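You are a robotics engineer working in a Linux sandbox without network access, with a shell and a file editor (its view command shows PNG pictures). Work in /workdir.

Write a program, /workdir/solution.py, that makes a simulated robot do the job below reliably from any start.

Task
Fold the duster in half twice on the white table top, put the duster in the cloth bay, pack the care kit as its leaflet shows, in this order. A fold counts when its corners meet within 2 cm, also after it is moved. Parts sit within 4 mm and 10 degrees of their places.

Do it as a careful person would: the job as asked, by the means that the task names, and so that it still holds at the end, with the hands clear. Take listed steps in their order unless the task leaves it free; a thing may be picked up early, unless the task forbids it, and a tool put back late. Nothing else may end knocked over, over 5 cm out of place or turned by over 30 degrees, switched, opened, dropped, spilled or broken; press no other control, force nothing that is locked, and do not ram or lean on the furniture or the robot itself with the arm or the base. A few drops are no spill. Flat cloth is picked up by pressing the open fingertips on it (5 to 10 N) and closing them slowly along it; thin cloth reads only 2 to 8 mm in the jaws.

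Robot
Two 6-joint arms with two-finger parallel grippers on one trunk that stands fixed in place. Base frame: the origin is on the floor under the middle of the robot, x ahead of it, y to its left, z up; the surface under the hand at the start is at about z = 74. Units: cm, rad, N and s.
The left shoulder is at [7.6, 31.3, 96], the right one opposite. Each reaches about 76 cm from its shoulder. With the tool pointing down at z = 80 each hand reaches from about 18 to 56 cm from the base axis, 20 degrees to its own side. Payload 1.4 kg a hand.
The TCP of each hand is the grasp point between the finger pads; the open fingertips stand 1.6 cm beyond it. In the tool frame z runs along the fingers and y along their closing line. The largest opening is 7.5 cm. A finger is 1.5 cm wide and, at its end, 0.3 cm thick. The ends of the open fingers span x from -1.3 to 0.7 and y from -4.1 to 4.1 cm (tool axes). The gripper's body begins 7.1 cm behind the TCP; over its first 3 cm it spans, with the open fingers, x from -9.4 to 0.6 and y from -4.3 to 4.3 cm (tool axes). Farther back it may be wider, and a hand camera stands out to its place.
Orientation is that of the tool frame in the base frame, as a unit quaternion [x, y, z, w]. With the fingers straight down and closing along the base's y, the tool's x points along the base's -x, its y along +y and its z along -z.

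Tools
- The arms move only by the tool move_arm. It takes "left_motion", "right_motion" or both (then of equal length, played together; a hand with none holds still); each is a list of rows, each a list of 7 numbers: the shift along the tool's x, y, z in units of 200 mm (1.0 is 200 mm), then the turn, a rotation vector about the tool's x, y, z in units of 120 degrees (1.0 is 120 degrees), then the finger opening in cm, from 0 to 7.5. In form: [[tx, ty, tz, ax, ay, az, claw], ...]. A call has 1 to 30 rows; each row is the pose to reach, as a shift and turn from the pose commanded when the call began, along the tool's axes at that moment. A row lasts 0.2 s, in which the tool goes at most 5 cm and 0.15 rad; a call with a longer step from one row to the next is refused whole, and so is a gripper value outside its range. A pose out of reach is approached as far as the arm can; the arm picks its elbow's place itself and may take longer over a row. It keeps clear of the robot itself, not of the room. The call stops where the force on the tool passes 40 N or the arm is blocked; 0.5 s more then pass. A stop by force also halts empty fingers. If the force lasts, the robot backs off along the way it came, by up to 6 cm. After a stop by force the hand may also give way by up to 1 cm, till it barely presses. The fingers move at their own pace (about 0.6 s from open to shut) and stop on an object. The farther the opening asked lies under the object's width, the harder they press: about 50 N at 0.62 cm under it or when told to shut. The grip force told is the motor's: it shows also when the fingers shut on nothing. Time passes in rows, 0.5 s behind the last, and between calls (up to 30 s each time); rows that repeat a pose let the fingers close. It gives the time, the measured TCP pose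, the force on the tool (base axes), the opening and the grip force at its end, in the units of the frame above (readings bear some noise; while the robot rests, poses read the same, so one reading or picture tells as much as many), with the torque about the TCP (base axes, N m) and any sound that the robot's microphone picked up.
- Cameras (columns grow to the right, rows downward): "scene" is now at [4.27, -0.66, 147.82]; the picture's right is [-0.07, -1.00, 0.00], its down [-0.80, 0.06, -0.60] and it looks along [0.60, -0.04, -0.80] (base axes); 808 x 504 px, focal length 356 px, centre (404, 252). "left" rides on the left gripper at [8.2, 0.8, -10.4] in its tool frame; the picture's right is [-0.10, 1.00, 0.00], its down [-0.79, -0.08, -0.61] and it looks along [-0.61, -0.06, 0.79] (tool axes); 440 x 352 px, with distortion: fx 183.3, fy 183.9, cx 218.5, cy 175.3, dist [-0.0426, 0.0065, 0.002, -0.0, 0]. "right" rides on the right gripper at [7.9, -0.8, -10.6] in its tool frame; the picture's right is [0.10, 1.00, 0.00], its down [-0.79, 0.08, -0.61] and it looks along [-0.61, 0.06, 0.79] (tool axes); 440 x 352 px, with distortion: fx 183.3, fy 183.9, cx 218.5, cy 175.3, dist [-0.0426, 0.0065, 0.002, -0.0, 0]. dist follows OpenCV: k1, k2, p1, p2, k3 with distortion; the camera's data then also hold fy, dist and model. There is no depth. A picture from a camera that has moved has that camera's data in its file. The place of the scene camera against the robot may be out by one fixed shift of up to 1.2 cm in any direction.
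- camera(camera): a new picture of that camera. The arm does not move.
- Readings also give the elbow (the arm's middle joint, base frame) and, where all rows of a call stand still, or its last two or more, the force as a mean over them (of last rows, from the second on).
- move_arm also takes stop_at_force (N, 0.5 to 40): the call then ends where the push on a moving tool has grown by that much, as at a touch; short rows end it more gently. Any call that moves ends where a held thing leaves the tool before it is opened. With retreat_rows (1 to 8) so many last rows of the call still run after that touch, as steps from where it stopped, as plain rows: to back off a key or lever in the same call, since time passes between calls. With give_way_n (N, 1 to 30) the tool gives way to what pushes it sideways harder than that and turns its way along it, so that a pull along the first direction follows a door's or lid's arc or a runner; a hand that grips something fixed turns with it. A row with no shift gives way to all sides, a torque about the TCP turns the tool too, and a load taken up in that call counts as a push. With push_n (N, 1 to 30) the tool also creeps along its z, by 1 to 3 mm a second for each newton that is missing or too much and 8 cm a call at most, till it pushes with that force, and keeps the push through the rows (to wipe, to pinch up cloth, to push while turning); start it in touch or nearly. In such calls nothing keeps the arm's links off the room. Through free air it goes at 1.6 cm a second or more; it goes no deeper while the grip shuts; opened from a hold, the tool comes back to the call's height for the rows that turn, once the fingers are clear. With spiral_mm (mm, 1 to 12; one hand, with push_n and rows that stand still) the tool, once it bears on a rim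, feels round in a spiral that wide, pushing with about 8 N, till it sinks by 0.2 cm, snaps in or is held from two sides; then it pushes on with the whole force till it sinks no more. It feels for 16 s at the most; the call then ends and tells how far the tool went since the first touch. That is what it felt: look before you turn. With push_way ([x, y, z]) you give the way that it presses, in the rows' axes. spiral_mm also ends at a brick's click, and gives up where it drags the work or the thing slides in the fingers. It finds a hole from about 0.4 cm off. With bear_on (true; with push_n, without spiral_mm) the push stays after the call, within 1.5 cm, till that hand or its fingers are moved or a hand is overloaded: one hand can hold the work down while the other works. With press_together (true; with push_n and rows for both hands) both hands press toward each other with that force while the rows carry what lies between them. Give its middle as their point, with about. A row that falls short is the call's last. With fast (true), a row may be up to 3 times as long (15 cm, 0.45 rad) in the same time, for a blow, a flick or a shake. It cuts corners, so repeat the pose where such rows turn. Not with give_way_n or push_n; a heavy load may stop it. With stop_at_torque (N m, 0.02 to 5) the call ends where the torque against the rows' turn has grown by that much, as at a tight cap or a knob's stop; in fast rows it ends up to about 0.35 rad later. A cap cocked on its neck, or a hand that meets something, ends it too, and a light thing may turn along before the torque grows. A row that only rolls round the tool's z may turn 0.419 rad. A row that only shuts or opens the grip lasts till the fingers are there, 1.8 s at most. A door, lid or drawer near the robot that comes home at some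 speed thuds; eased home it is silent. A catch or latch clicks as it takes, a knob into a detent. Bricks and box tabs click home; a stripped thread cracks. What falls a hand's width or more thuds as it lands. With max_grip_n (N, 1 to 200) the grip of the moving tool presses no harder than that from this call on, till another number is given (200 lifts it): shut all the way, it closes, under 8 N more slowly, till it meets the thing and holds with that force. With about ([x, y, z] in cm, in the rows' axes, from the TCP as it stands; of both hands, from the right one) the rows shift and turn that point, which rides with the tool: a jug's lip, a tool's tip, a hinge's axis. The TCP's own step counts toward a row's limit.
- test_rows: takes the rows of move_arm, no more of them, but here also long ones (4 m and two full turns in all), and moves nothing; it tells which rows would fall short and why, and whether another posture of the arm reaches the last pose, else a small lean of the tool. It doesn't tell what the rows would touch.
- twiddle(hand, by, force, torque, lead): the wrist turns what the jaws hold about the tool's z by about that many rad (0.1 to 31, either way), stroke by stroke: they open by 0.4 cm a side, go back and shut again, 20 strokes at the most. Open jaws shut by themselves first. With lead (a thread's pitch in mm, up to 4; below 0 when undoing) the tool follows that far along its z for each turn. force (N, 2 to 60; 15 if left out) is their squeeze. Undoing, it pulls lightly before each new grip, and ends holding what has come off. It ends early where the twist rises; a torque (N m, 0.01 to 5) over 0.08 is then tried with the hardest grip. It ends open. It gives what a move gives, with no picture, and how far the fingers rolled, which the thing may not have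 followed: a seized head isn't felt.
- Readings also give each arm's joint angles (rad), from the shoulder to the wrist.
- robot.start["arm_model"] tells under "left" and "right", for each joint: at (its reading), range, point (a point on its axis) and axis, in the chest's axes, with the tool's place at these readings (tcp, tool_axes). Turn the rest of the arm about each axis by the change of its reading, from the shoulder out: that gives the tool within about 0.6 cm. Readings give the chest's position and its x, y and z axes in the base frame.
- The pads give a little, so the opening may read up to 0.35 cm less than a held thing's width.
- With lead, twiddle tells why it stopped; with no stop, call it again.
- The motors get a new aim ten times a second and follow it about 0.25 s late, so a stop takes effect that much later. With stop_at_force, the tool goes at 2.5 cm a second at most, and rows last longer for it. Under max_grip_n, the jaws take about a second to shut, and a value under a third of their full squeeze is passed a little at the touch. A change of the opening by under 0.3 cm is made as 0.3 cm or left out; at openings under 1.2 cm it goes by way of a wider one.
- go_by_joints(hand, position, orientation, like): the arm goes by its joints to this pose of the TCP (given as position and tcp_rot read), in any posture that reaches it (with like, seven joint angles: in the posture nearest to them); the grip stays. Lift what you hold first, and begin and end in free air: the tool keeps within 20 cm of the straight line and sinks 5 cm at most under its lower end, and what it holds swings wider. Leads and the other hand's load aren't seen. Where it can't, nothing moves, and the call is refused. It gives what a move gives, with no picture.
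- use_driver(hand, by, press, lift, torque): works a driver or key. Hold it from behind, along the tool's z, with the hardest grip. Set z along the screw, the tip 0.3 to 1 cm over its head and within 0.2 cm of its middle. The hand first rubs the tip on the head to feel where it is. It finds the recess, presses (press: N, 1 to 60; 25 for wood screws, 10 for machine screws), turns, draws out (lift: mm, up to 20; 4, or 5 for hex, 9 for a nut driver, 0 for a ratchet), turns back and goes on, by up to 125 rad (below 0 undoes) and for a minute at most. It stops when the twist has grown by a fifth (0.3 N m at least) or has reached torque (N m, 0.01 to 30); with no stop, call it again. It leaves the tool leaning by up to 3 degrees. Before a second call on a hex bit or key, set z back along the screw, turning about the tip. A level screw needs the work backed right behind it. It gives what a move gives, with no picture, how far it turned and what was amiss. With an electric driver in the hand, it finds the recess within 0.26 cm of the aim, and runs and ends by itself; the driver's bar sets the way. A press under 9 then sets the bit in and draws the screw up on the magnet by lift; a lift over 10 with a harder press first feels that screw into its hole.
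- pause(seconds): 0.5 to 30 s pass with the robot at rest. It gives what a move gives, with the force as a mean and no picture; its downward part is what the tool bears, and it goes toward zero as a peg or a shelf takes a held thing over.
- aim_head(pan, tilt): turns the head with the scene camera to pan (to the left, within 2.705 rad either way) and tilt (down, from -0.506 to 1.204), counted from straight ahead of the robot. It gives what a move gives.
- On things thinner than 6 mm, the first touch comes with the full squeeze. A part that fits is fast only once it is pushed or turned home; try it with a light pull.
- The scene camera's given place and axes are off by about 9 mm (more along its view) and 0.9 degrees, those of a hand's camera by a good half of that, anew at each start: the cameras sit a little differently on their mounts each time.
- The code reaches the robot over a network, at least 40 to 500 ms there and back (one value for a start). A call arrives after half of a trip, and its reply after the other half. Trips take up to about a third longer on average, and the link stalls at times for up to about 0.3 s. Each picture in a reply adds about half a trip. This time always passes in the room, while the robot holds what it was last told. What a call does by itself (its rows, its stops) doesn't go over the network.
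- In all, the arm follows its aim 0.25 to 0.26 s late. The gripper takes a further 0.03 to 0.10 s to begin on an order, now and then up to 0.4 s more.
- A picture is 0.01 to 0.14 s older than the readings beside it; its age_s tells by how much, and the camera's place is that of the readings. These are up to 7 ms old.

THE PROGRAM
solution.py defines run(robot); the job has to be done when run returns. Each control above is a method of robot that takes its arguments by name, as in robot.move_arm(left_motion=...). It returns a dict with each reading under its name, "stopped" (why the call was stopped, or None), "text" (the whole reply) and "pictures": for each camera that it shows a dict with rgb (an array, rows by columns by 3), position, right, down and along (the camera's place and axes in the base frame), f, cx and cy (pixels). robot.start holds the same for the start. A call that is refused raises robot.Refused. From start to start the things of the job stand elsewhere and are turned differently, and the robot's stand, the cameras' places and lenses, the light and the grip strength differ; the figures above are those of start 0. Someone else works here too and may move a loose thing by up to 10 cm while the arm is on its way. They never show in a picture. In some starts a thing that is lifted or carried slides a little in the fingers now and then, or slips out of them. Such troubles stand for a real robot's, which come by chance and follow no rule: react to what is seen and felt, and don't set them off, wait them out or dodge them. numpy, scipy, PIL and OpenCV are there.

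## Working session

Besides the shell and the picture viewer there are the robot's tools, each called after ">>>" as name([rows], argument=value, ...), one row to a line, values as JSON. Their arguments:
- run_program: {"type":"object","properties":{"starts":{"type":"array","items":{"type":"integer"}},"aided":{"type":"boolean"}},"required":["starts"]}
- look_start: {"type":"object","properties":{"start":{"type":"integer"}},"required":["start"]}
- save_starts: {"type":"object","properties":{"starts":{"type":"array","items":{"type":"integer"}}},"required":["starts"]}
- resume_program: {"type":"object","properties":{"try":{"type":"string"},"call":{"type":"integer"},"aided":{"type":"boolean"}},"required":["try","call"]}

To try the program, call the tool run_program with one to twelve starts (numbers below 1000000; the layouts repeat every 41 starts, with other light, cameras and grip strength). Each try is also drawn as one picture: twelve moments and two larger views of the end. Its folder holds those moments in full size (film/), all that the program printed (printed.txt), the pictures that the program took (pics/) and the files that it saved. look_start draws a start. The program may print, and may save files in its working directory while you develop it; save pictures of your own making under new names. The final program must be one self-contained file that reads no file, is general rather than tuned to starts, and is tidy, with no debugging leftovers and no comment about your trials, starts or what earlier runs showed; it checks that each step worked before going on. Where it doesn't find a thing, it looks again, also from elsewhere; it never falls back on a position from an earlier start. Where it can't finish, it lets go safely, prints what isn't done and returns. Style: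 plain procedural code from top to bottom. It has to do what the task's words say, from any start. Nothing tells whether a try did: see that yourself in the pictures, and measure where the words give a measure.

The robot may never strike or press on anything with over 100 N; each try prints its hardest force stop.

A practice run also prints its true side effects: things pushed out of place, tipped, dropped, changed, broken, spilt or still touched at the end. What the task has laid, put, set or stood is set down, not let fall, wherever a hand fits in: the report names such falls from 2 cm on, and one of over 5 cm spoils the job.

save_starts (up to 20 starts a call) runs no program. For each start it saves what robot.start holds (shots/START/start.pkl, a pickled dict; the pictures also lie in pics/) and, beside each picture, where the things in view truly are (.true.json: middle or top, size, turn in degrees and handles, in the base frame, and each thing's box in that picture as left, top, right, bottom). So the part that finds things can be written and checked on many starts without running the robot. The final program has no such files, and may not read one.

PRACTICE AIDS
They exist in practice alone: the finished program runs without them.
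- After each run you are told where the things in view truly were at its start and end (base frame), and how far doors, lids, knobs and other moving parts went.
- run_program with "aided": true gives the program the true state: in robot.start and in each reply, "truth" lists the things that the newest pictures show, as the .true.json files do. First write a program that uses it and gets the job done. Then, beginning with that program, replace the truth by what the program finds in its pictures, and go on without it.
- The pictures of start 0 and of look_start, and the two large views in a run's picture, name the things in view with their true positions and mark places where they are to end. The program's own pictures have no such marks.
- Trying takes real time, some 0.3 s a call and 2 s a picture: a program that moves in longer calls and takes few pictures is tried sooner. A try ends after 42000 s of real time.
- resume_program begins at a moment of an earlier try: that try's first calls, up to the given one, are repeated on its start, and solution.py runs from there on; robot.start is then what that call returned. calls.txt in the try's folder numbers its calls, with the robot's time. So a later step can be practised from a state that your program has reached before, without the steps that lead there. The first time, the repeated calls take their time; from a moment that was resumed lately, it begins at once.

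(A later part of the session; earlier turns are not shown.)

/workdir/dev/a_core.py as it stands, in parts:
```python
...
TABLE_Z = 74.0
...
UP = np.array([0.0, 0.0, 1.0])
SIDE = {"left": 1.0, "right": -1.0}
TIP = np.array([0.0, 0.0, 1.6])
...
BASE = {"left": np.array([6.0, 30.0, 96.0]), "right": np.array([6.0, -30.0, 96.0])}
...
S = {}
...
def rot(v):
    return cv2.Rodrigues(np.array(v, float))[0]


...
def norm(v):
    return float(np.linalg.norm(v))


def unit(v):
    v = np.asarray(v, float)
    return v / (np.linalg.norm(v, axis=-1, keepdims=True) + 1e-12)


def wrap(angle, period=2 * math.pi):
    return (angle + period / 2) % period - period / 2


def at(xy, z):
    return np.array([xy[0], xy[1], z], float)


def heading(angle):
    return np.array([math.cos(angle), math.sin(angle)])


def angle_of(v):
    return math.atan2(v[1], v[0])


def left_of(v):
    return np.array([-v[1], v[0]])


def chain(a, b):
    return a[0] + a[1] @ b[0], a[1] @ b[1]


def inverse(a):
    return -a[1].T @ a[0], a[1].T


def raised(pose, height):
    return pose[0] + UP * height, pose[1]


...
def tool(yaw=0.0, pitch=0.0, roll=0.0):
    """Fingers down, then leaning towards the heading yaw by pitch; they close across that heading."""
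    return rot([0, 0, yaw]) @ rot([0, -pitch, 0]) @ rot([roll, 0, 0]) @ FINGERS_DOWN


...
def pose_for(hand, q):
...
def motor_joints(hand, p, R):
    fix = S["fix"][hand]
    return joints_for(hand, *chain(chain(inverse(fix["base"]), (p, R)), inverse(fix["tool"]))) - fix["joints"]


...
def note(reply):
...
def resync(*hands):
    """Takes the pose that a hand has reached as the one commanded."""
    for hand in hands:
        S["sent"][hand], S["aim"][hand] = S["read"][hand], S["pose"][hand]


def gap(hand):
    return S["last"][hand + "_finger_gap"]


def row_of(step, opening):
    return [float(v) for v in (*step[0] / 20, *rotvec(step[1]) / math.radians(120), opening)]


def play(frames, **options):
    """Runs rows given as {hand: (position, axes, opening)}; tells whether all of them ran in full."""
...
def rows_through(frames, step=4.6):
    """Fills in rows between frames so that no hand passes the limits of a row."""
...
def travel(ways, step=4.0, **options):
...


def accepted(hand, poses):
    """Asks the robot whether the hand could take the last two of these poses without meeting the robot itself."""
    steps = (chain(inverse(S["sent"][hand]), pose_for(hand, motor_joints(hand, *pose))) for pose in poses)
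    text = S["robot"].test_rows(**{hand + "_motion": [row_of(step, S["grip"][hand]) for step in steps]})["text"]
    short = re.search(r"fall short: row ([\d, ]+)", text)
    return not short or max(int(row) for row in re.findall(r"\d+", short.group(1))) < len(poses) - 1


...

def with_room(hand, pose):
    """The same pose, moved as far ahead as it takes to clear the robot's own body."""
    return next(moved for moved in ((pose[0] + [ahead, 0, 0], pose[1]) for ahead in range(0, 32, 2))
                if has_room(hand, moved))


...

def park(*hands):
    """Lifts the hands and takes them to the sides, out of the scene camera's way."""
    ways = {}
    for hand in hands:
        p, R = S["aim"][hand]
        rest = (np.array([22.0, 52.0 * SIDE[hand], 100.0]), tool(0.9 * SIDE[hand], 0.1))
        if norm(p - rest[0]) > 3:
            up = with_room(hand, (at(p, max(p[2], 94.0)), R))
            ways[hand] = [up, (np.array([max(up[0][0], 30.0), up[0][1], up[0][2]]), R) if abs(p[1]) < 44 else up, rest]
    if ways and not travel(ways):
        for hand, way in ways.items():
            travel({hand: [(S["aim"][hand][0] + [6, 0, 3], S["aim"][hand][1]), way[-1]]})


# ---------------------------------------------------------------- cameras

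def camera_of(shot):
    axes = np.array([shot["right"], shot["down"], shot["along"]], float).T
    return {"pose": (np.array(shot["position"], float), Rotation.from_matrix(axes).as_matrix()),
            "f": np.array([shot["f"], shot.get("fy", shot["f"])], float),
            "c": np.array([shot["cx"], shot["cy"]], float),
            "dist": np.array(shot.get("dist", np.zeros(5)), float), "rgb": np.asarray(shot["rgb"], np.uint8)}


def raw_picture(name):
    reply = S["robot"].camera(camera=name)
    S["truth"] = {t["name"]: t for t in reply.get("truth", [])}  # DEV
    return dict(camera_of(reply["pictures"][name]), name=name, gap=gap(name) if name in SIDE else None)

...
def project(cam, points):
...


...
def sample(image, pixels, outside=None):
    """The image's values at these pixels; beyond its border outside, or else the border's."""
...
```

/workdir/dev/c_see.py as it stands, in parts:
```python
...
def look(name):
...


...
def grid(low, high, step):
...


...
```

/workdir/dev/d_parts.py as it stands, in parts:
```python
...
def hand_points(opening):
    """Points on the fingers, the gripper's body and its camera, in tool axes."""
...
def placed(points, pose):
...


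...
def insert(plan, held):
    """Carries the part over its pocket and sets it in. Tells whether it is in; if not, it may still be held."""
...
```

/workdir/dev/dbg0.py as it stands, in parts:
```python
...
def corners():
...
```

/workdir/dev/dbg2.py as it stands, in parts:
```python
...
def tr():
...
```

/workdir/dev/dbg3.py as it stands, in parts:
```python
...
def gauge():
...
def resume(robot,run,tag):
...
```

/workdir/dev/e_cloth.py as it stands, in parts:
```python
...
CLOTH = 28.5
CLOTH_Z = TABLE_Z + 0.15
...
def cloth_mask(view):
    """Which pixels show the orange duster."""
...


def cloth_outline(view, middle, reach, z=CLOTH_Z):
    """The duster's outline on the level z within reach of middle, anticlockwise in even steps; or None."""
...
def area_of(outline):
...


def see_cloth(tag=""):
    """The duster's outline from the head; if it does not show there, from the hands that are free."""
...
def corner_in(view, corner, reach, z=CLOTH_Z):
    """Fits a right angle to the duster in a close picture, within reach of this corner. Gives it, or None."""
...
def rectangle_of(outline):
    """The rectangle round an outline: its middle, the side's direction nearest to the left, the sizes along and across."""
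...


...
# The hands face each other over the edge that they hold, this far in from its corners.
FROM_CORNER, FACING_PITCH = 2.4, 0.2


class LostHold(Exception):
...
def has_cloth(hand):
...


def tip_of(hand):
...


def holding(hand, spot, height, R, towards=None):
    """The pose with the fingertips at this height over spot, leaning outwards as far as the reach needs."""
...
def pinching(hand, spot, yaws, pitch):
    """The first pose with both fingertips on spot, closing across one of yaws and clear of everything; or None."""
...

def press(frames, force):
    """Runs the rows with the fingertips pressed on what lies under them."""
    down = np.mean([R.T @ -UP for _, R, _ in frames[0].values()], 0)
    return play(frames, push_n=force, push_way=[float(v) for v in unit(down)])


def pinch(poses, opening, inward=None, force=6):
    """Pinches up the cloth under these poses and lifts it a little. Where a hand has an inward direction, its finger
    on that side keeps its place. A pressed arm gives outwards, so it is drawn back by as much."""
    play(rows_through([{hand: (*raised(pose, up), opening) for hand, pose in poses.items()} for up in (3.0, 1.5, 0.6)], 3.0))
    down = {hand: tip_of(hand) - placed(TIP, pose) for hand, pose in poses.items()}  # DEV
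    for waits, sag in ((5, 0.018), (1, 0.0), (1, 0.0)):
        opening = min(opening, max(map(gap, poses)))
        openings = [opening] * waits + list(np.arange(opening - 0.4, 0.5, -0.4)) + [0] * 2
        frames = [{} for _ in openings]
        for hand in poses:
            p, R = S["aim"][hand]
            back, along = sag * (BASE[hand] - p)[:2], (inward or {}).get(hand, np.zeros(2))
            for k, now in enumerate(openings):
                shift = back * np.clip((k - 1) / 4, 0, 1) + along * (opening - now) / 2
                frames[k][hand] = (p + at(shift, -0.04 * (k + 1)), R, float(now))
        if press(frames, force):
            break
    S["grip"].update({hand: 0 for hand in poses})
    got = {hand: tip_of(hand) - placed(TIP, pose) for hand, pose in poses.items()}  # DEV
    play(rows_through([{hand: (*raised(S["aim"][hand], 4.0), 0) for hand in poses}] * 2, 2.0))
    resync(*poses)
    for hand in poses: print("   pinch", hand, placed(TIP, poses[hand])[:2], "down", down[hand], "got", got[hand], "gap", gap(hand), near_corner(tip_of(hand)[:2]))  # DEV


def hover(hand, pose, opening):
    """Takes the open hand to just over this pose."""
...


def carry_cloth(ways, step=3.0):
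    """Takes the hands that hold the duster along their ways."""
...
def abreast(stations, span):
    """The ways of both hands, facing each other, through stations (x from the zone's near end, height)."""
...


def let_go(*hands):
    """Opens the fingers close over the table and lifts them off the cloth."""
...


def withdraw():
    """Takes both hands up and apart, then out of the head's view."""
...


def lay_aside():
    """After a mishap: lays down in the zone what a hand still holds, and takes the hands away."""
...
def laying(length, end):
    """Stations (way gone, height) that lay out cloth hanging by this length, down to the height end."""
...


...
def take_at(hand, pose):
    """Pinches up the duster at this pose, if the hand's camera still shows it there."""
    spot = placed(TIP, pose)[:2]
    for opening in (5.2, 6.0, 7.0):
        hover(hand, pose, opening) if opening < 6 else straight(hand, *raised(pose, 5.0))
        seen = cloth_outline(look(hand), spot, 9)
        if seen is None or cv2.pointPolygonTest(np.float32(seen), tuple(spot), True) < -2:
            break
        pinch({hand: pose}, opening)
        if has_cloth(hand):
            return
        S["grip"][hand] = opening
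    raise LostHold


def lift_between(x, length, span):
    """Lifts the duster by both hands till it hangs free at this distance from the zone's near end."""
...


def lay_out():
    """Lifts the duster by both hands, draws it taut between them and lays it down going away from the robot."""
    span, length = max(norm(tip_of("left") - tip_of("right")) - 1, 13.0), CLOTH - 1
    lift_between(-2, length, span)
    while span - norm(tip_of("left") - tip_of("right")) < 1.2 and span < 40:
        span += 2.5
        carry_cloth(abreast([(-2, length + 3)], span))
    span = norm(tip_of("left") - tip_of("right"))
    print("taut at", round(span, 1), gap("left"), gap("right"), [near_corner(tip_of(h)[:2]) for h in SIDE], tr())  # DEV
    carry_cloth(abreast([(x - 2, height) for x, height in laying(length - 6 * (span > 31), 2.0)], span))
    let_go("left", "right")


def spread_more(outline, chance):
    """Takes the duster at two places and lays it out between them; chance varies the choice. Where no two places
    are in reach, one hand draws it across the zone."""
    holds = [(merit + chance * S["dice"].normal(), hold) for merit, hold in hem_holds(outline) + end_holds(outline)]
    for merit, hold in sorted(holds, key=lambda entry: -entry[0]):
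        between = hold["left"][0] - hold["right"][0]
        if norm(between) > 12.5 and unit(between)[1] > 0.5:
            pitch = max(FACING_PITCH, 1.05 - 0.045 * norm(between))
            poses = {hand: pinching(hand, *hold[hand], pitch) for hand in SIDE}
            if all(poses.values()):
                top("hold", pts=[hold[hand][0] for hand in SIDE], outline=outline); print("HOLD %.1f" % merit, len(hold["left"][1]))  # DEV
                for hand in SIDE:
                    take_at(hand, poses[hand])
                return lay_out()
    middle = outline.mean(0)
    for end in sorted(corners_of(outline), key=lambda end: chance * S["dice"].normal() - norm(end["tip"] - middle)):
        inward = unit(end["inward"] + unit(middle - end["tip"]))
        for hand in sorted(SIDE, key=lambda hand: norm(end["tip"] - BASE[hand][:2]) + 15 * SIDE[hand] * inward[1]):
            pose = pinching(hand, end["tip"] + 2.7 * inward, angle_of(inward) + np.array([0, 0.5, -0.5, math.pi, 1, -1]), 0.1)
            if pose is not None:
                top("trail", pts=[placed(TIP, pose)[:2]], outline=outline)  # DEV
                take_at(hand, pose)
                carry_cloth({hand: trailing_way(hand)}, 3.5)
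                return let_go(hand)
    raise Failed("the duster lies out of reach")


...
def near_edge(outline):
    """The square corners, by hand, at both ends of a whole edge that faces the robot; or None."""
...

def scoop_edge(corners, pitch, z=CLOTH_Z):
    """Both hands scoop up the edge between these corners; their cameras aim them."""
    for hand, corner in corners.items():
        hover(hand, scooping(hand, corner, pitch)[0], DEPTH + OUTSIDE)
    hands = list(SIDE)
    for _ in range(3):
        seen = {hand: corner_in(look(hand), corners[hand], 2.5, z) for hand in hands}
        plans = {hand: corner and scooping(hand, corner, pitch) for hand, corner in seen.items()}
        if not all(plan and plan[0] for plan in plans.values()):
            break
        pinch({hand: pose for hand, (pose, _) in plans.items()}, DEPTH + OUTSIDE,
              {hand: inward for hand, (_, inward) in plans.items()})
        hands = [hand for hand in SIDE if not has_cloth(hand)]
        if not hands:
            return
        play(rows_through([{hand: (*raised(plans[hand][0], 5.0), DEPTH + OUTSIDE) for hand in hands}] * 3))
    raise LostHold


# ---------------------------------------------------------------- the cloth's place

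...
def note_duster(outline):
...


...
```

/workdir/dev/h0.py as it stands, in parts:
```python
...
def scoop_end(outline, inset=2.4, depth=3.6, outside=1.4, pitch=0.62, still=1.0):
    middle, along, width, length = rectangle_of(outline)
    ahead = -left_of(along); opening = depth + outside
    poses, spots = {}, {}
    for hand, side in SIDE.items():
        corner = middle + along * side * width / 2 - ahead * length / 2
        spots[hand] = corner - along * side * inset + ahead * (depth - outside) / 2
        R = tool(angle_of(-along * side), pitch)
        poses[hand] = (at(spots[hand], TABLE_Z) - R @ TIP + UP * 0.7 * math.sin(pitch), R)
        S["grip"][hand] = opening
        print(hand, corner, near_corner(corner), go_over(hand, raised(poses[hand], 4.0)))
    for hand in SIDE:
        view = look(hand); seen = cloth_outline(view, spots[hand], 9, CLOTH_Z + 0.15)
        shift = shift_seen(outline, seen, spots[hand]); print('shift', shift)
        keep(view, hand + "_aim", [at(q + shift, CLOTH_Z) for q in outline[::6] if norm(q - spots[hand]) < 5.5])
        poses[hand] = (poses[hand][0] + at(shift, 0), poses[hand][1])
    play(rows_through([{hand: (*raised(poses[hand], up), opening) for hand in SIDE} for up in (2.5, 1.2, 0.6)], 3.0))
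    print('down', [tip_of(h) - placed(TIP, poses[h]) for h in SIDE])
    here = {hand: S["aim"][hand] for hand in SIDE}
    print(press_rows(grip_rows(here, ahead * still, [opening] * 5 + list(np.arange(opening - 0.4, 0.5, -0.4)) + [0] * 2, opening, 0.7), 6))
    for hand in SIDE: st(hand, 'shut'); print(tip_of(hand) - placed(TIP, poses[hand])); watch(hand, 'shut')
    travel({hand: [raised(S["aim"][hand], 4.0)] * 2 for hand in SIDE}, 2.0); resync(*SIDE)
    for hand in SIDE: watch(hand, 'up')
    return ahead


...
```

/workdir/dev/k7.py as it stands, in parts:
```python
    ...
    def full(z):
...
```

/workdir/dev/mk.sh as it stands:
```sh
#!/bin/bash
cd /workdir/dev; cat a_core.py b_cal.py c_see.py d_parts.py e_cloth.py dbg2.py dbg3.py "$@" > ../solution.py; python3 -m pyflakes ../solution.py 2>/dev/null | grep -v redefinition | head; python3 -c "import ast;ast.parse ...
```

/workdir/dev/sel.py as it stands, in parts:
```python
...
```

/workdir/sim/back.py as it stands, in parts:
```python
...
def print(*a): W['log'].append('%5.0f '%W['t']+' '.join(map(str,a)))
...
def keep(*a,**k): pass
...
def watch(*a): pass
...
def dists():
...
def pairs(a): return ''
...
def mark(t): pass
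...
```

```bash
cd /workdir/dev; python - <<'E'
import re
s=open('a_core.py').read()
a=s.index('def accepted(hand, poses):'); b=s.index('def with_room')
s=s[:a]+'''def accepted(ways):
    """Asks the robot whether the hands could take the last two poses of their ways without meeting the robot itself."""
    motions = {hand + "_motion": [row_of(chain(inverse(S["sent"][hand]), pose_for(hand, motor_joints(hand, *pose))),
                                         S["grip"][hand]) for pose in way] for hand, way in ways.items()}
    short = " ".join(re.findall(r"fall short: row ([\\d, ]+)", S["robot"].test_rows(**motions)["text"]))
    return all(int(row) < len(way) - 1 for row in re.findall(r"\\d+", short) for way in ways.values())


def has_room(hand, pose, spare=0.7):
    """Whether the hand keeps clear of the robot's own body at this pose, with some room to spare."""
    p, R = pose
    return p[0] > 30 or accepted({hand: [(p + [10, 0, 8], R), (p + [0, 0, 3], R), (p - [spare, 0, 0], R)]})


'''+s[b:]
a=s.index('def park(*hands):'); b=s.index('# ---------------------------------------------------------------- cameras')
s=s[:a]+'''def park(*hands):
    """Lifts the hands and takes them to the sides, out of the scene camera's way."""
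    ways = {}
    for hand in hands:
        p, R = S["aim"][hand]
        rest = (np.array([22.0, 52.0 * SIDE[hand], 100.0]), tool(0.9 * SIDE[hand], 0.1))
        if norm(p - rest[0]) > 3:
            up = with_room(hand, (at(p, max(p[2], 94.0)), R))
            ways[hand] = [up, (np.array([max(up[0][0], 30.0), up[0][1], up[0][2]]), R) if abs(p[1]) < 44 else up, rest]
    if ways and not travel(ways):
        for hand, way in ways.items():
            if not travel({hand: [(S["aim"][hand][0] + [6, 0, 3], S["aim"][hand][1]), way[-1]]}):
                regain_posture(hand, way[-1])


def regain_posture(hand, pose):
    """Takes an arm that is stuck, as with its elbow bent the wrong way, to this pose by its joints."""
    q = motor_joints(hand, *pose)
    p, R = pose_for(hand, q)
    try:
        note(S["robot"].go_by_joints(hand=hand, position=p.tolist(), like=np.insert(q, 2, 0.0).tolist(),
                                     orientation=Rotation.from_matrix(R).as_quat().tolist()))
    except S["robot"].Refused as refusal:
        print("The arm cannot be moved by its joints:", refusal)
    resync(hand)


'''+s[b:]
open('a_core.py','w').write(s)

s=open('e_cloth.py').read()
s=s.replace('''def press(frames, force):''','''def fit_together(poses):
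    """Whether both hands can take these poses, and the ones a little higher, without meeting each other."""
    clouds = [placed(hand_points(5.5), poses[hand]) for hand in SIDE]
    nearer = 0.5 * unit(poses["right"][0] - poses["left"][0])
    ways = {hand: [(poses[hand][0] + nearer * side * inward + UP * up, poses[hand][1])
                   for inward, up in ((-20, 6), (1, 4), (1, 0.5))] for hand, side in SIDE.items()}
    return cKDTree(clouds[0]).query(clouds[1])[0].min() > 2.5 and accepted(ways)


def press(frames, force):''')
a=s.index('    play(rows_through([{hand: (*raised(pose, up), opening) for hand, pose in poses.items()} for up in (3.0'); b=s.index('    down = {hand: tip_of')
s=s[:a]+'''    play(rows_through([{hand: (*raised(pose, up), opening) for hand, pose in poses.items()} for up in (3.0, 1.2, 0.8)], 3.0))
    behind = {hand: np.clip(S["aim"][hand][0] - S["pose"][hand][0], -0.8, 0.8) for hand in poses}
    play([{hand: (p + behind[hand] * [1, 1, 0.5] + UP * 0.5, R, opening) for hand, (p, R) in poses.items()}] * 2)
'''+s[b:]
s=s.replace('''        seen = cloth_outline(look(hand), spot, 9)
        if seen is None or cv2.pointPolygonTest(np.float32(seen), tuple(spot), True) < -2:
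            break
''','''        view = look(hand)
        pixels = project(view, np.column_stack([grid(spot - 3.5, spot + 3.5, 0.5), np.full(225, CLOTH_Z + 0.5)]))
        if sample(np.float32(cloth_mask(view)), pixels, 0).sum() < 0.15 * sample(view["free"], pixels, 0).sum():
            break
''')
s=s.replace('''    carry_cloth(abreast([(x - 2, height) for x, height in laying(length - 6 * (span > 31), 2.0)], span))
    let_go("left", "right")
''','''    carry_cloth(abreast([(x - 2, height) for x, height in laying(length - 6 * (span > 31), 2.0)], span))
    spare = see_cloth("laid")[:, 0].min() - S["zone"][0] - 2
    if spare > 5 and tip_of("left")[0] > 50:
        length = max(length - 6 * (span > 31) - spare, 12.0)
        lift_between(-2, length, span)
        carry_cloth(abreast([(x - 2, height) for x, height in laying(length, 2.0)], span))
    let_go("left", "right")
''')
s=s.replace("            if all(poses.values()):\n","            if all(poses.values()) and fit_together(poses):\n")
s=s.replace('''def scoop_edge(corners, pitch, z=CLOTH_Z):''','''def scoop_edge(corners, pitch, z=CLOTH_Z, force=6):''').replace('''              {hand: inward for hand, (_, inward) in plans.items()})''','''              {hand: inward for hand, (_, inward) in plans.items()}, force)''')
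s=s.replace('''# ---------------------------------------------------------------- the cloth's place''','''def side_hems(outline, corners):
    """By hand the direction of the side edge that begins at its corner, if both are straight to beyond the middle."""
    sides = {}
    for hand, side in SIDE.items():
        leg = outline[(corners[hand]["index"] - int(side) * np.arange(4, 72)) % len(outline)]
        sides[hand] = unit(leg[-20:].mean(0) - leg[:20].mean(0))
        if np.abs((leg - leg.mean(0)) @ left_of(sides[hand])).max() > 0.6:
            return None
    across = corners["left"]["tip"] - corners["right"]["tip"]
    square = all(abs(along @ unit(across)) < 0.09 for along in sides.values())
    return sides if square and norm(across) > CLOTH - 1.3 else None


def middle_pinch(hand, tip, along, far_hand):
    """The pose for pinching up the middle line at the side edge that runs along from this corner's tip."""
    inward = -SIDE[hand] * left_of(along)
    spot = tip + along * CLOTH / 2 + inward * FROM_EDGE
    return pinching(hand, spot, [angle_of(-inward if hand == far_hand else inward)], 0.2 if hand == far_hand else 0.0)


def unroll(way, low):
    """Lets go of a crease that was laid down going this way: the leading fingers open, the others stroke it flat."""
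    start = {hand: raised(S["aim"][hand], TABLE_Z + low - tip_of(hand)[2]) for hand in way}
    steps = [(0, 0)] * 2 + [(opening / 2, opening) for opening in (0.7, 1.4, 2.1, 2.8, 2.8)]
    steps += [(1.4 + ahead, 2.8) for ahead in np.arange(0.7, 3.6, 0.7)]
    play([{hand: (p + at(way[hand] * ahead, 0), R, opening) for hand, (p, R) in start.items()} for ahead, opening in steps])
    travel({hand: [raised(S["aim"][hand], 6.0)] for hand in way}, 2.5)


def first_fold(corners, sides):
    """Lifts the flat duster by its middle line, turns it in the air and lays it down as a strip that points ahead,
    with the crease on the right. Tells whether the hands could reach it."""
    for far_hand in sorted(SIDE, key=lambda hand: -SIDE[hand] * (corners["left"]["tip"] + corners["right"]["tip"])[1]):
        poses = {hand: middle_pinch(hand, corners[hand]["tip"], sides[hand], far_hand) for hand in SIDE}
        if all(poses.values()) and fit_together(poses):
            break
    else:
        return False
    for hand in SIDE:
        hover(hand, poses[hand], 5.2)
    hands = list(SIDE)
    for _ in range(2):
        seen = {hand: corner_in(look(hand), corners[hand], 1.5) for hand in hands}
        aims = {hand: corner and middle_pinch(hand, corner["tip"], sides[hand], far_hand) for hand, corner in seen.items()}
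        if not all(aims.values()):
            raise LostHold
        pinch(aims, 5.2)
        poses.update(aims)
        hands = [hand for hand in SIDE if not has_cloth(hand)]
        if not hands:
            break
        play(rows_through([{hand: (*raised(poses[hand], 5.0), 5.2) for hand in hands}] * 3))
    ends = [placed(TIP, poses[hand])[:2] for hand in SIDE]
    middle, across, span = (ends[0] + ends[1]) / 2, ends[0] - ends[1], norm(ends[0] - ends[1])
    turn = wrap(-SIDE[far_hand] * math.pi / 2 + math.pi / 2 - angle_of(across))
    crease = np.array([S["zone"][0] + CLOTH / 2, 4 * SIDE[far_hand] - CLOTH / 4])
    length = CLOTH / 2 - 2.6
    hang = np.array([min(crease[0], 38.0), crease[1] + length + 4])

    def ways(stations):
        return {hand: [holding(hand, spot + side * span / 2 * heading(angle_of(across) + share * turn), height,
                               rot([0, 0, share * turn]) @ poses[hand][1], heading(0) if share > 0.6 else None)
                       for spot, height, share in stations] for hand, side in SIDE.items()}

    carry_cloth(ways([(middle, length + 3, 0)]), 2.0)
    for hand in SIDE: watch(hand, "hang")  # DEV
    carry_cloth(ways([(middle + share * (hang - middle), length + 3, share) for share in np.linspace(0.1, 1, 10)]
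                     + [([crease[0], hang[1]], length + 2.5, 1)] * 4), 2.0)
    for hand in SIDE: watch(hand, "turned")  # DEV
    carry_cloth(ways([([crease[0], hang[1] - gone], height, 1) for gone, height in
                      ((1.5, length - 1), (length + 2, 2.0), (length + 4, 1.2))]), 1.5)
    for hand in SIDE: watch(hand, "down")  # DEV
    unroll({hand: heading(-math.pi / 2) for hand in SIDE}, 0.8)
    for hand in SIDE: watch(hand, "free")  # DEV
    return True


# ---------------------------------------------------------------- the cloth's place''')
s=s.replace("FROM_CORNER, FACING_PITCH = 2.4, 0.2\n","FROM_CORNER, FACING_PITCH = 2.4, 0.2\nFROM_EDGE = 1.8\n")
open('e_cloth.py','w').write(s)
E
grep -n "accepted(" *.py | grep -v "^e_cloth_\|^k[0-9]\|^t[0-9]"; grep -n -A5 "^def grid" c_see.py
cat > j0.py <<'E'

def to_strip(limit=400):
    t0, steps = S['last']['time'], 0
    while S['last']['time'] < t0 + limit:
        try:
            withdraw()
            outline = see_cloth('loop')
            note_duster(outline)
            edge = area_of(outline) > 560 and near_edge(outline)
            sides = edge and side_hems(outline, edge)
            print('EDGE' if edge else 'no edge', steps, sides)
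            if sides and first_fold(edge, sides):
                withdraw()
                outline = see_cloth('strip')
                print('STRIP', rectangle_of(outline), pairs(heading(0)))
                return outline
            steps += 1
            spread_more(outline, 0.5 * (steps - 1))
        except LostHold:
            print('LOST', gap('left'), gap('right')); lay_aside(); steps += 1
E
cat > j1.py <<'E'

def run(robot):
    resume(robot, '050_start11', 'edge22')
    to_strip(150)
    mark('strip')
E
./mk.sh j0.py j1.py
```

```text
a_core.py:271:def accepted(ways):
a_core.py:282:    return p[0] > 30 or accepted({hand: [(p + [10, 0, 8], R), (p + [0, 0, 3], R), (p - [spare, 0, 0], R)]})
d_parts.py:544:        if room > 0.2 and min(margin(hand, *pose) for pose in way) > 0.02 and accepted(hand, way[:4]):
e10.py:14:                    if accepted('right', [(P[0] + [10, 0, 8], P[1]), raised(P, 2), P]): hi = x
e_cloth.py:179:    return cKDTree(clouds[0]).query(clouds[1])[0].min() > 2.5 and accepted(ways)
224:def grid(low, high, step):
225-    return np.stack(np.meshgrid(*(np.arange(a, b + 1e-6, step) for a, b in zip(low, high))), -1).reshape(-1, 2)
226-
227-
228-def best_pose(shape, views, spots, z, turns, shaded=False):
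229-    """Tries the shape at these spots in each of the turns and polishes the best. Gives its support and pose."""
```

>>> resume_program(try="050_start11", call=261, aided=true)

```text
start 11: the program ran to its end; ended at 602 s after 105 calls; force stops 0; side effects: none; picture: runs/051_start11/film.png
truly, at the start (base frame, cm): duster middle [52.4, -10.5, 76.5], its own corners [[47.9, -13.5, 74.1], [56.0, -19.0, 74.1], [47.2, -16.3, 78.2], [48.5, 1.3, 74.1]], 22% lying open; white table top top [56.0, -12.0, 74.0], turned -90.0 degrees; cloth bay top [49.5, -44.5, 74.4], turned -90.0 degrees; worktop oil bottle middle [30.3, 18.4, 79.6], turned 161.0 degrees; green beeswax tin middle [56.3, 16.6, 76.3], turned 119.0 degrees; touch up pot middle [37.6, 0.8, 76.9], turned 123.0 degrees; cork block middle [27.1, 9.8, 77.7], turned 121.0 degrees; brown filler stick middle [44.5, 14.9, 77.0], turned -80.0 degrees; white filler stick middle [51.9, 28.7, 77.0], turned 129.0 degrees; black filler stick middle [38.8, 24.9, 77.0], turned -58.0 degrees; yellow filler stick middle [68.0, 16.4, 77.0], turned -164.0 degrees; care kit caddy middle [43.1, -44.5, 75.7], turned -90.0 degrees; folded shorts middle [41.0, 68.8, 76.4], turned -89.0 degrees; folded shorts middle [40.4, 67.9, 74.8], turned -91.0 degrees
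truly, at the end (base frame, cm): duster middle [41.3, -3.5, 75.4], its own corners [[27.8, -3.1, 75.8], [46.4, -17.7, 75.1], [33.2, -3.3, 74.6], [37.4, -3.0, 74.2]], 33% lying open; white table top top [56.0, -12.0, 74.0], turned -90.0 degrees; cloth bay top [49.5, -44.5, 74.4], turned -90.0 degrees; worktop oil bottle middle [33.9, 32.2, 79.6], turned -168.0 degrees; green beeswax tin middle [55.3, 38.3, 76.3], turned 143.0 degrees; touch up pot middle [30.0, 22.2, 76.9], turned 148.0 degrees; cork block middle [43.9, 38.2, 77.7], turned -167.0 degrees; brown filler stick middle [29.9, 40.3, 77.0], turned -65.0 degrees; white filler stick middle [51.9, 28.7, 77.0], turned 129.0 degrees; black filler stick middle [38.8, 24.9, 77.0], turned -58.0 degrees; yellow filler stick middle [68.0, 16.4, 77.0], turned -164.0 degrees; care kit caddy middle [43.1, -44.5, 75.7], turned -90.0 degrees; folded shorts middle [41.0, 68.8, 76.4], turned -89.0 degrees; folded shorts middle [40.4, 67.9, 74.8], turned -91.0 degrees
```

```bash
cd /workdir; sed -i 's/accepted(hand, way\[:4\])/accepted({hand: way[:4]})/' dev/d_parts.py; cat > dev/lg.sh <<'E'
#!/bin/bash
# lg.sh run_glob [keep regex] [width]: compact log
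cd /workdir; for d in runs/$1; do echo "== $d"; grep -E "${2:-.}" $d/log.txt | sed 's/array//g; s/np.float64//g; s/, /,/g; s/  */ /g' | cut -c1-${3:-170}; done
E
chmod +x dev/lg.sh; dev/lg.sh 051_start11; python dev/sel.py . 190 051_start11
```

```text
== runs/051_start11
 395.5 top 1 loop ([[54.7,-20.5,75.0],[32.3,-16.8,74.1],[36.6,11.7,74.1],[52.2,6.6,74.1]],0.8,76.5) area 688 [22.7,28.8,16.4,27.2,36.9,30.7]
 395.5 EDGE 0 {'left': ([ 0.99,-0.13]),'right': ([ 0.99,-0.12])}
 412.1 corner left 0.82 [35.69 11.55] [0. 0.] 0.06 (2,([-0.3, 0. ]))
 412.1 corner right 0.81 [ 31.09 -16.62] [-0.4 -0.1] 0.00 (1,([ 0.4,-0.2]))
 432.2 pinch left [49.58 7.89] down [-0.05 -0.08 0.6 ] got [ 0.2 -0.12 -0.12] gap 0.18 (3,([ 2.2,-1.8]))
 432.2 pinch right [ 45.06 -16.59] down [ 0.07 -0.06 0.97] got [-0.49 0.19 0.23] gap 0.0 (0,([ 9.5,-4. ]))
 433.6 corner right 0.76 [ 31.09 -16.62] [1.5 0.1] 0.00 (1,([ 0.6,-0.2]))
 448.9 pinch right [ 46.96 -16.39] down [ 0.04 -0.01 0.87] got [-0.2 0.13 0.25] gap 0.0 (0,([ 9.9,-2.3]))
 452.4 LOST 0.18 5.19
 478.1 top 5 loop ([[35.7,-7.4,74.4],[35.9,-11.4,74.1],[33.2,0.8,74.1],[36.0,1.3,74.4]],0.27,79.1) area 248 [4.0,12.5,2.9,8.7,8.6,12.7]
 478.1 no edge 1 False
 478.1 top 6 hold ([[35.7,-7.4,74.4],[35.9,-11.4,74.1],[33.2,0.8,74.1],[36.0,1.3,74.4]],0.27,79.1) area 248 [4.0,12.5,2.9,8.7,8.6,12.7]
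 478.1 HOLD 13.5 3
 498.3 pinch left [43.68 7.44] down [ 0.06 -0.01 1.07] got [-0.39 0.23 -0.03] gap 0.27 (3,([-7.9,-6.9]))
 515.0 pinch right [37.37 -9.42] down [-0.14 -0.13 0.79] got [-0.47 0.13 0.11] gap 0.21 (1,([ 1.1,-2.4]))
 522.1 taut at 23.6 0.24 0.21 [(2,([ 6.3,-1.2])),(1,([14.3, 6.6]))] ([[35.9,-7.5,74.2],[38.6,-12.1,74.1],[30.5,3.7,74.1],[35.6,3.1,74.1]],0.27,80.4)
 526.5 top 7 laid ([[39.7,-4.0,74.9],[56.4,-19.5,78.3],[46.8,-4.7,74.1],[50.0,-3.7,74.8]],0.28,80.7) area 276 [23.0,18.1,3.4,10.3,7.2,17.4]
 545.4 top 8 loop ([[27.9,-3.6,74.9],[46.2,-17.8,74.8],[35.7,-3.9,74.1],[38.2,-3.8,74.6]],0.31,79.9) area 275 [23.2,17.4,2.6,10.3,7.8,16.1]
 545.4 no edge 2 False
 545.4 top 9 hold ([[27.9,-3.6,74.9],[46.2,-17.8,74.8],[35.7,-3.9,74.1],[38.2,-3.8,74.6]],0.31,79.9) area 275 [23.2,17.4,2.6,10.3,7.8,16.1]
 545.4 HOLD 17.6 3
 572.0 pinch left [29.85 -3.63] down [-0.03 -0.02 1.06] got [ 0.22 -0.31 0.03] gap 0.18 (0,([-2.6,-0.8]))
 581.8 PLAY None ['right hand out of reach,approached as far as the arm can: row 5 (row 5: the arm would meet the other arm; short by 0.4 cm and 0.017 rad)']
 581.8 LOST 0.18 5.22
 601.8 MARK strip
```

View /tmp/m.png

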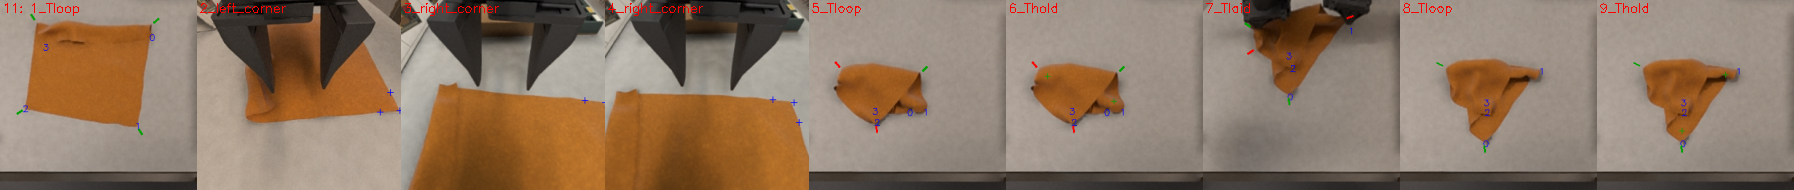

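```bash
cd /workdir; awk '$2>436 && $2<443' runs/050_start11/calls.txt | tr '\n' ';'; cd dev; cat > j2.py <<'E'

def roll_of(hand): return round(math.degrees(math.asin(S['pose'][hand][1][2, 1] * np.sign(S['pose'][hand][1][0, 1]))), 1)
def tq(hand): return S['last'][hand + '_wrist_torque'][1], S['last'][hand + '_ft_force'][2]

def trial(w, force, roll, level):
    C = np.array(tr()[0])[:, :2] + gauge()
    near = {'left': C[3], 'right': C[0]}; far = {'left': C[2], 'right': C[1]}
    poses = {}
    for hand in SIDE:
        p, R = middle_pinch(hand, near[hand], unit(far[hand] - near[hand]), 'right')
        tip = placed(TIP, (p, R)); R = rot([0, math.radians(roll), 0]) @ R
        poses[hand] = (tip - R @ TIP, R)
        if norm(S['aim'][hand][0] - p) > 10: hover(hand, poses[hand], w)
    play(rows_through([{hand: (*raised(pose, up), w) for hand, pose in poses.items()} for up in (3.0, 3.0, 1.2, 0.8)], 3.0))
    behind = {hand: np.clip(S["aim"][hand][0] - S["pose"][hand][0], -0.8, 0.8) for hand in poses}
    play([{hand: (p + behind[hand] * [1, 1, 0.5] + UP * 0.5, R, w) for hand, (p, R) in poses.items()}] * 2)
    log = {h: ['free', roll_of(h), tq(h)] for h in SIDE}
    start = {hand: S['aim'][hand] for hand in SIDE}
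    frames = [{h: (p + at(0.018 * (BASE[h] - p)[:2] * np.clip((k - 1) / 4, 0, 1), -0.04 * (k + 1)), R, w) for h, (p, R) in start.items()} for k in range(7)]
    press(frames, force)
    for h in SIDE: log[h] += ['press', roll_of(h), tq(h), (tip_of(h) - placed(TIP, poses[h])).round(2)]
    here = {h: S['pose'][h] for h in SIDE}
    goal = {h: (here[h][0], rot([0, math.radians(roll_of(h) + roll) * level, 0]) @ here[h][1]) for h in SIDE}
    openings = [w] * 4 + list(np.arange(w - 0.4, 0.5, -0.4)) + [0] * 2
    press([{h: (p - UP * 0.04 * (k + 1), R, float(o)) for h, (p, R) in goal.items()} for k, o in enumerate(openings)], force)
    for h in SIDE: log[h] += ['shut', roll_of(h), tq(h), gap(h)]
    for h in SIDE: keep(look(h), h + '_shut')
    D = np.array(tr()[0])[:, :2] + gauge()
    print('TRIAL', w, force, roll, level)
    for h, (i, j) in zip(SIDE, ((3, 2), (0, 1))):
        print('  ', h, *log[h], 'near %.1f far %.1f' % (norm(D[i] - tip_of(h)[:2]), norm(D[j] - tip_of(h)[:2])), 'was %.1f' % norm(C[i] - C[j]))
    here = {h: S['pose'][h] for h in SIDE}
    press([{h: (p - UP * 0.04 * (k + 1), R, float(o)) for h, (p, R) in here.items()} for k, o in enumerate([0, 0] + list(np.arange(0.6, w + 0.8, 0.4)) + [w + 0.8] * 2)], force)
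    play(rows_through([{hand: (*raised(S["aim"][hand], 4.0), w + 0.8) for hand in poses}] * 2, 2.0)); resync(*SIDE)
    look('left'); print('   after', dists(), tr()[1:])


def run(robot):
    resume(robot, '050_start11', 'edge22')
    look('scene')
    for args in ((5.2, 6, 0, 0), (5.2, 6, 0, 1), (4.2, 6, 0, 1), (4.2, 9, 0, 0), (4.2, 9, 0, 1), (4.2, 6, 2, 0), (4.2, 6, -2, 0), (5.2, 9, 0, 0)):
        trial(*args)
E
./mk.sh j2.py
```

```text
291 441.2 s move_arm;292 441.5 s camera;293 442.0 s test_rows;294 442.2 s test_rows;295 442.5 s test_rows;296 442.8 s test_rows;
```

```bash
cd /workdir; ls dev; cat dev/mk.sh; cat dev/j2.py; wc -l dev/*.py solution.py
```

```text
a_core.py
b_cal.py
c_see.py
cl0.py
cl1.py
cl2.py
core0.py
core1.py
crop.py
d_parts.py
dbg0.py
dbg1.py
dbg2.py
dbg3.py
dz.py
e1.py
e10.py
e11.py
e2.py
e3.py
e4.py
e5.py
e6.py
e7.py
e8.py
e9.py
e_cloth.py
e_cloth_old.py
e_cloth_v2.py
e_cloth_v3.py
f1.py
f2.py
g0.py
g1.py
g2.py
g3.py
g4.py
g5.py
h0.py
h1.py
h2.py
h3.py
h4.py
i0.py
j0.py
j1.py
j2.py
k1.py
k10.py
k11.py
k12.py
k2.py
k3.py
k4.py
k5.py
k6.py
k7.py
k8.py
k9.py
last.sh
lg.sh
m16.py
mk.sh
mm.py
multi.py
p1.py
p2.py
p3.py
p4.py
p5.py
p6.py
p7.py
p8.py
sel.py
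show.py
sum.sh
t2.py
t3.py
t4.py
t5.py
t6.py
t7.py
t8.py
t9.py
t_ik.py
tops.py
vis0.py
zoom.py
#!/bin/bash
cd /workdir/dev; cat a_core.py b_cal.py c_see.py d_parts.py e_cloth.py dbg2.py dbg3.py "$@" > ../solution.py; python3 -m pyflakes ../solution.py 2>/dev/null | grep -v redefinition | head; python3 -c "import ast;ast.parse(open('../solution.py').read())"

def roll_of(hand): return round(math.degrees(math.asin(S['pose'][hand][1][2, 1] * np.sign(S['pose'][hand][1][0, 1]))), 1)
def tq(hand): return S['last'][hand + '_wrist_torque'][1], S['last'][hand + '_ft_force'][2]

def trial(w, force, roll, level):
    C = np.array(tr()[0])[:, :2] + gauge()
    near = {'left': C[3], 'right': C[0]}; far = {'left': C[2], 'right': C[1]}
    poses = {}
    for hand in SIDE:
        p, R = middle_pinch(hand, near[hand], unit(far[hand] - near[hand]), 'right')
        tip = placed(TIP, (p, R)); R = rot([0, math.radians(roll), 0]) @ R
        poses[hand] = (tip - R @ TIP, R)
        if norm(S['aim'][hand][0] - p) > 10: hover(hand, poses[hand], w)
    play(rows_through([{hand: (*raised(pose, up), w) for hand, pose in poses.items()} for up in (3.0, 3.0, 1.2, 0.8)], 3.0))
    behind = {hand: np.clip(S["aim"][hand][0] - S["pose"][hand][0], -0.8, 0.8) for hand in poses}
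    play([{hand: (p + behind[hand] * [1, 1, 0.5] + UP * 0.5, R, w) for hand, (p, R) in poses.items()}] * 2)
    log = {h: ['free', roll_of(h), tq(h)] for h in SIDE}
    start = {hand: S['aim'][hand] for hand in SIDE}
    frames = [{h: (p + at(0.018 * (BASE[h] - p)[:2] * np.clip((k - 1) / 4, 0, 1), -0.04 * (k + 1)), R, w) for h, (p, R) in start.items()} for k in range(7)]
    press(frames, force)
    for h in SIDE: log[h] += ['press', roll_of(h), tq(h), (tip_of(h) - placed(TIP, poses[h])).round(2)]
    here = {h: S['pose'][h] for h in SIDE}
    goal = {h: (here[h][0], rot([0, math.radians(roll_of(h) + roll) * level, 0]) @ here[h][1]) for h in SIDE}
    openings = [w] * 4 + list(np.arange(w - 0.4, 0.5, -0.4)) + [0] * 2
    press([{h: (p - UP * 0.04 * (k + 1), R, float(o)) for h, (p, R) in goal.items()} for k, o in enumerate(openings)], force)
    for h in SIDE: log[h] += ['shut', roll_of(h), tq(h), gap(h)]
    for h in SIDE: keep(look(h), h + '_shut')
    D = np.array(tr()[0])[:, :2] + gauge()
    print('TRIAL', w, force, roll, level)
    for h, (i, j) in zip(SIDE, ((3, 2), (0, 1))):
        print('  ', h, *log[h], 'near %.1f far %.1f' % (norm(D[i] - tip_of(h)[:2]), norm(D[j] - tip_of(h)[:2])), 'was %.1f' % norm(C[i] - C[j]))
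    here = {h: S['pose'][h] for h in SIDE}
    press([{h: (p - UP * 0.04 * (k + 1), R, float(o)) for h, (p, R) in here.items()} for k, o in enumerate([0, 0] + list(np.arange(0.6, w + 0.8, 0.4)) + [w + 0.8] * 2)], force)
    play(rows_through([{hand: (*raised(S["aim"][hand], 4.0), w + 0.8) for hand in poses}] * 2, 2.0)); resync(*SIDE)
    look('left'); print('   after', dists(), tr()[1:])


def run(robot):
    resume(robot, '050_start11', 'edge22')
    look('scene')
    for args in ((5.2, 6, 0, 0), (5.2, 6, 0, 1), (4.2, 6, 0, 1), (4.2, 9, 0, 0), (4.2, 9, 0, 1), (4.2, 6, 2, 0), (4.2, 6, -2, 0), (5.2, 9, 0, 0)):
        trial(*args)
   394 dev/a_core.py
   155 dev/b_cal.py
   304 dev/c_see.py
    37 dev/cl0.py
   193 dev/cl1.py
   151 dev/cl2.py
   152 dev/core0.py
   268 dev/core1.py
    11 dev/crop.py
   665 dev/d_parts.py
    32 dev/dbg0.py
    39 dev/dbg1.py
    44 dev/dbg2.py
    40 dev/dbg3.py
     7 dev/dz.py
    37 dev/e1.py
    18 dev/e10.py
    18 dev/e11.py
    14 dev/e2.py
     8 dev/e3.py
     7 dev/e4.py
    27 dev/e5.py
    21 dev/e6.py
    31 dev/e7.py
    18 dev/e8.py
    29 dev/e9.py
   526 dev/e_cloth.py
   317 dev/e_cloth_old.py
   512 dev/e_cloth_v2.py
   431 dev/e_cloth_v3.py
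    48 dev/f1.py
    57 dev/f2.py
     9 dev/g0.py
    31 dev/g1.py
    23 dev/g2.py
    19 dev/g3.py
     7 dev/g4.py
    45 dev/g5.py
   133 dev/h0.py
    12 dev/h1.py
     8 dev/h2.py
     6 dev/h3.py
     5 dev/h4.py
    65 dev/i0.py
    20 dev/j0.py
     5 dev/j1.py
    42 dev/j2.py
    29 dev/k1.py
    16 dev/k10.py
    26 dev/k11.py
    23 dev/k12.py
    75 dev/k2.py
    17 dev/k3.py
    15 dev/k4.py
    30 dev/k5.py
    36 dev/k6.py
    43 dev/k7.py
    30 dev/k8.py
    49 dev/k9.py
    11 dev/m16.py
    16 dev/mm.py
    15 dev/multi.py
    20 dev/p1.py
    44 dev/p2.py
    19 dev/p3.py
     9 dev/p4.py
    12 dev/p5.py
    20 dev/p6.py
    28 dev/p7.py
    12 dev/p8.py
    19 dev/sel.py
    19 dev/show.py
    19 dev/t2.py
    70 dev/t3.py
    39 dev/t4.py
    20 dev/t5.py
    42 dev/t6.py
    23 dev/t7.py
    20 dev/t8.py
    13 dev/t9.py
     5 dev/t_ik.py
    21 dev/tops.py
    37 dev/vis0.py
     9 dev/zoom.py
  2170 solution.py
  8162 total
```

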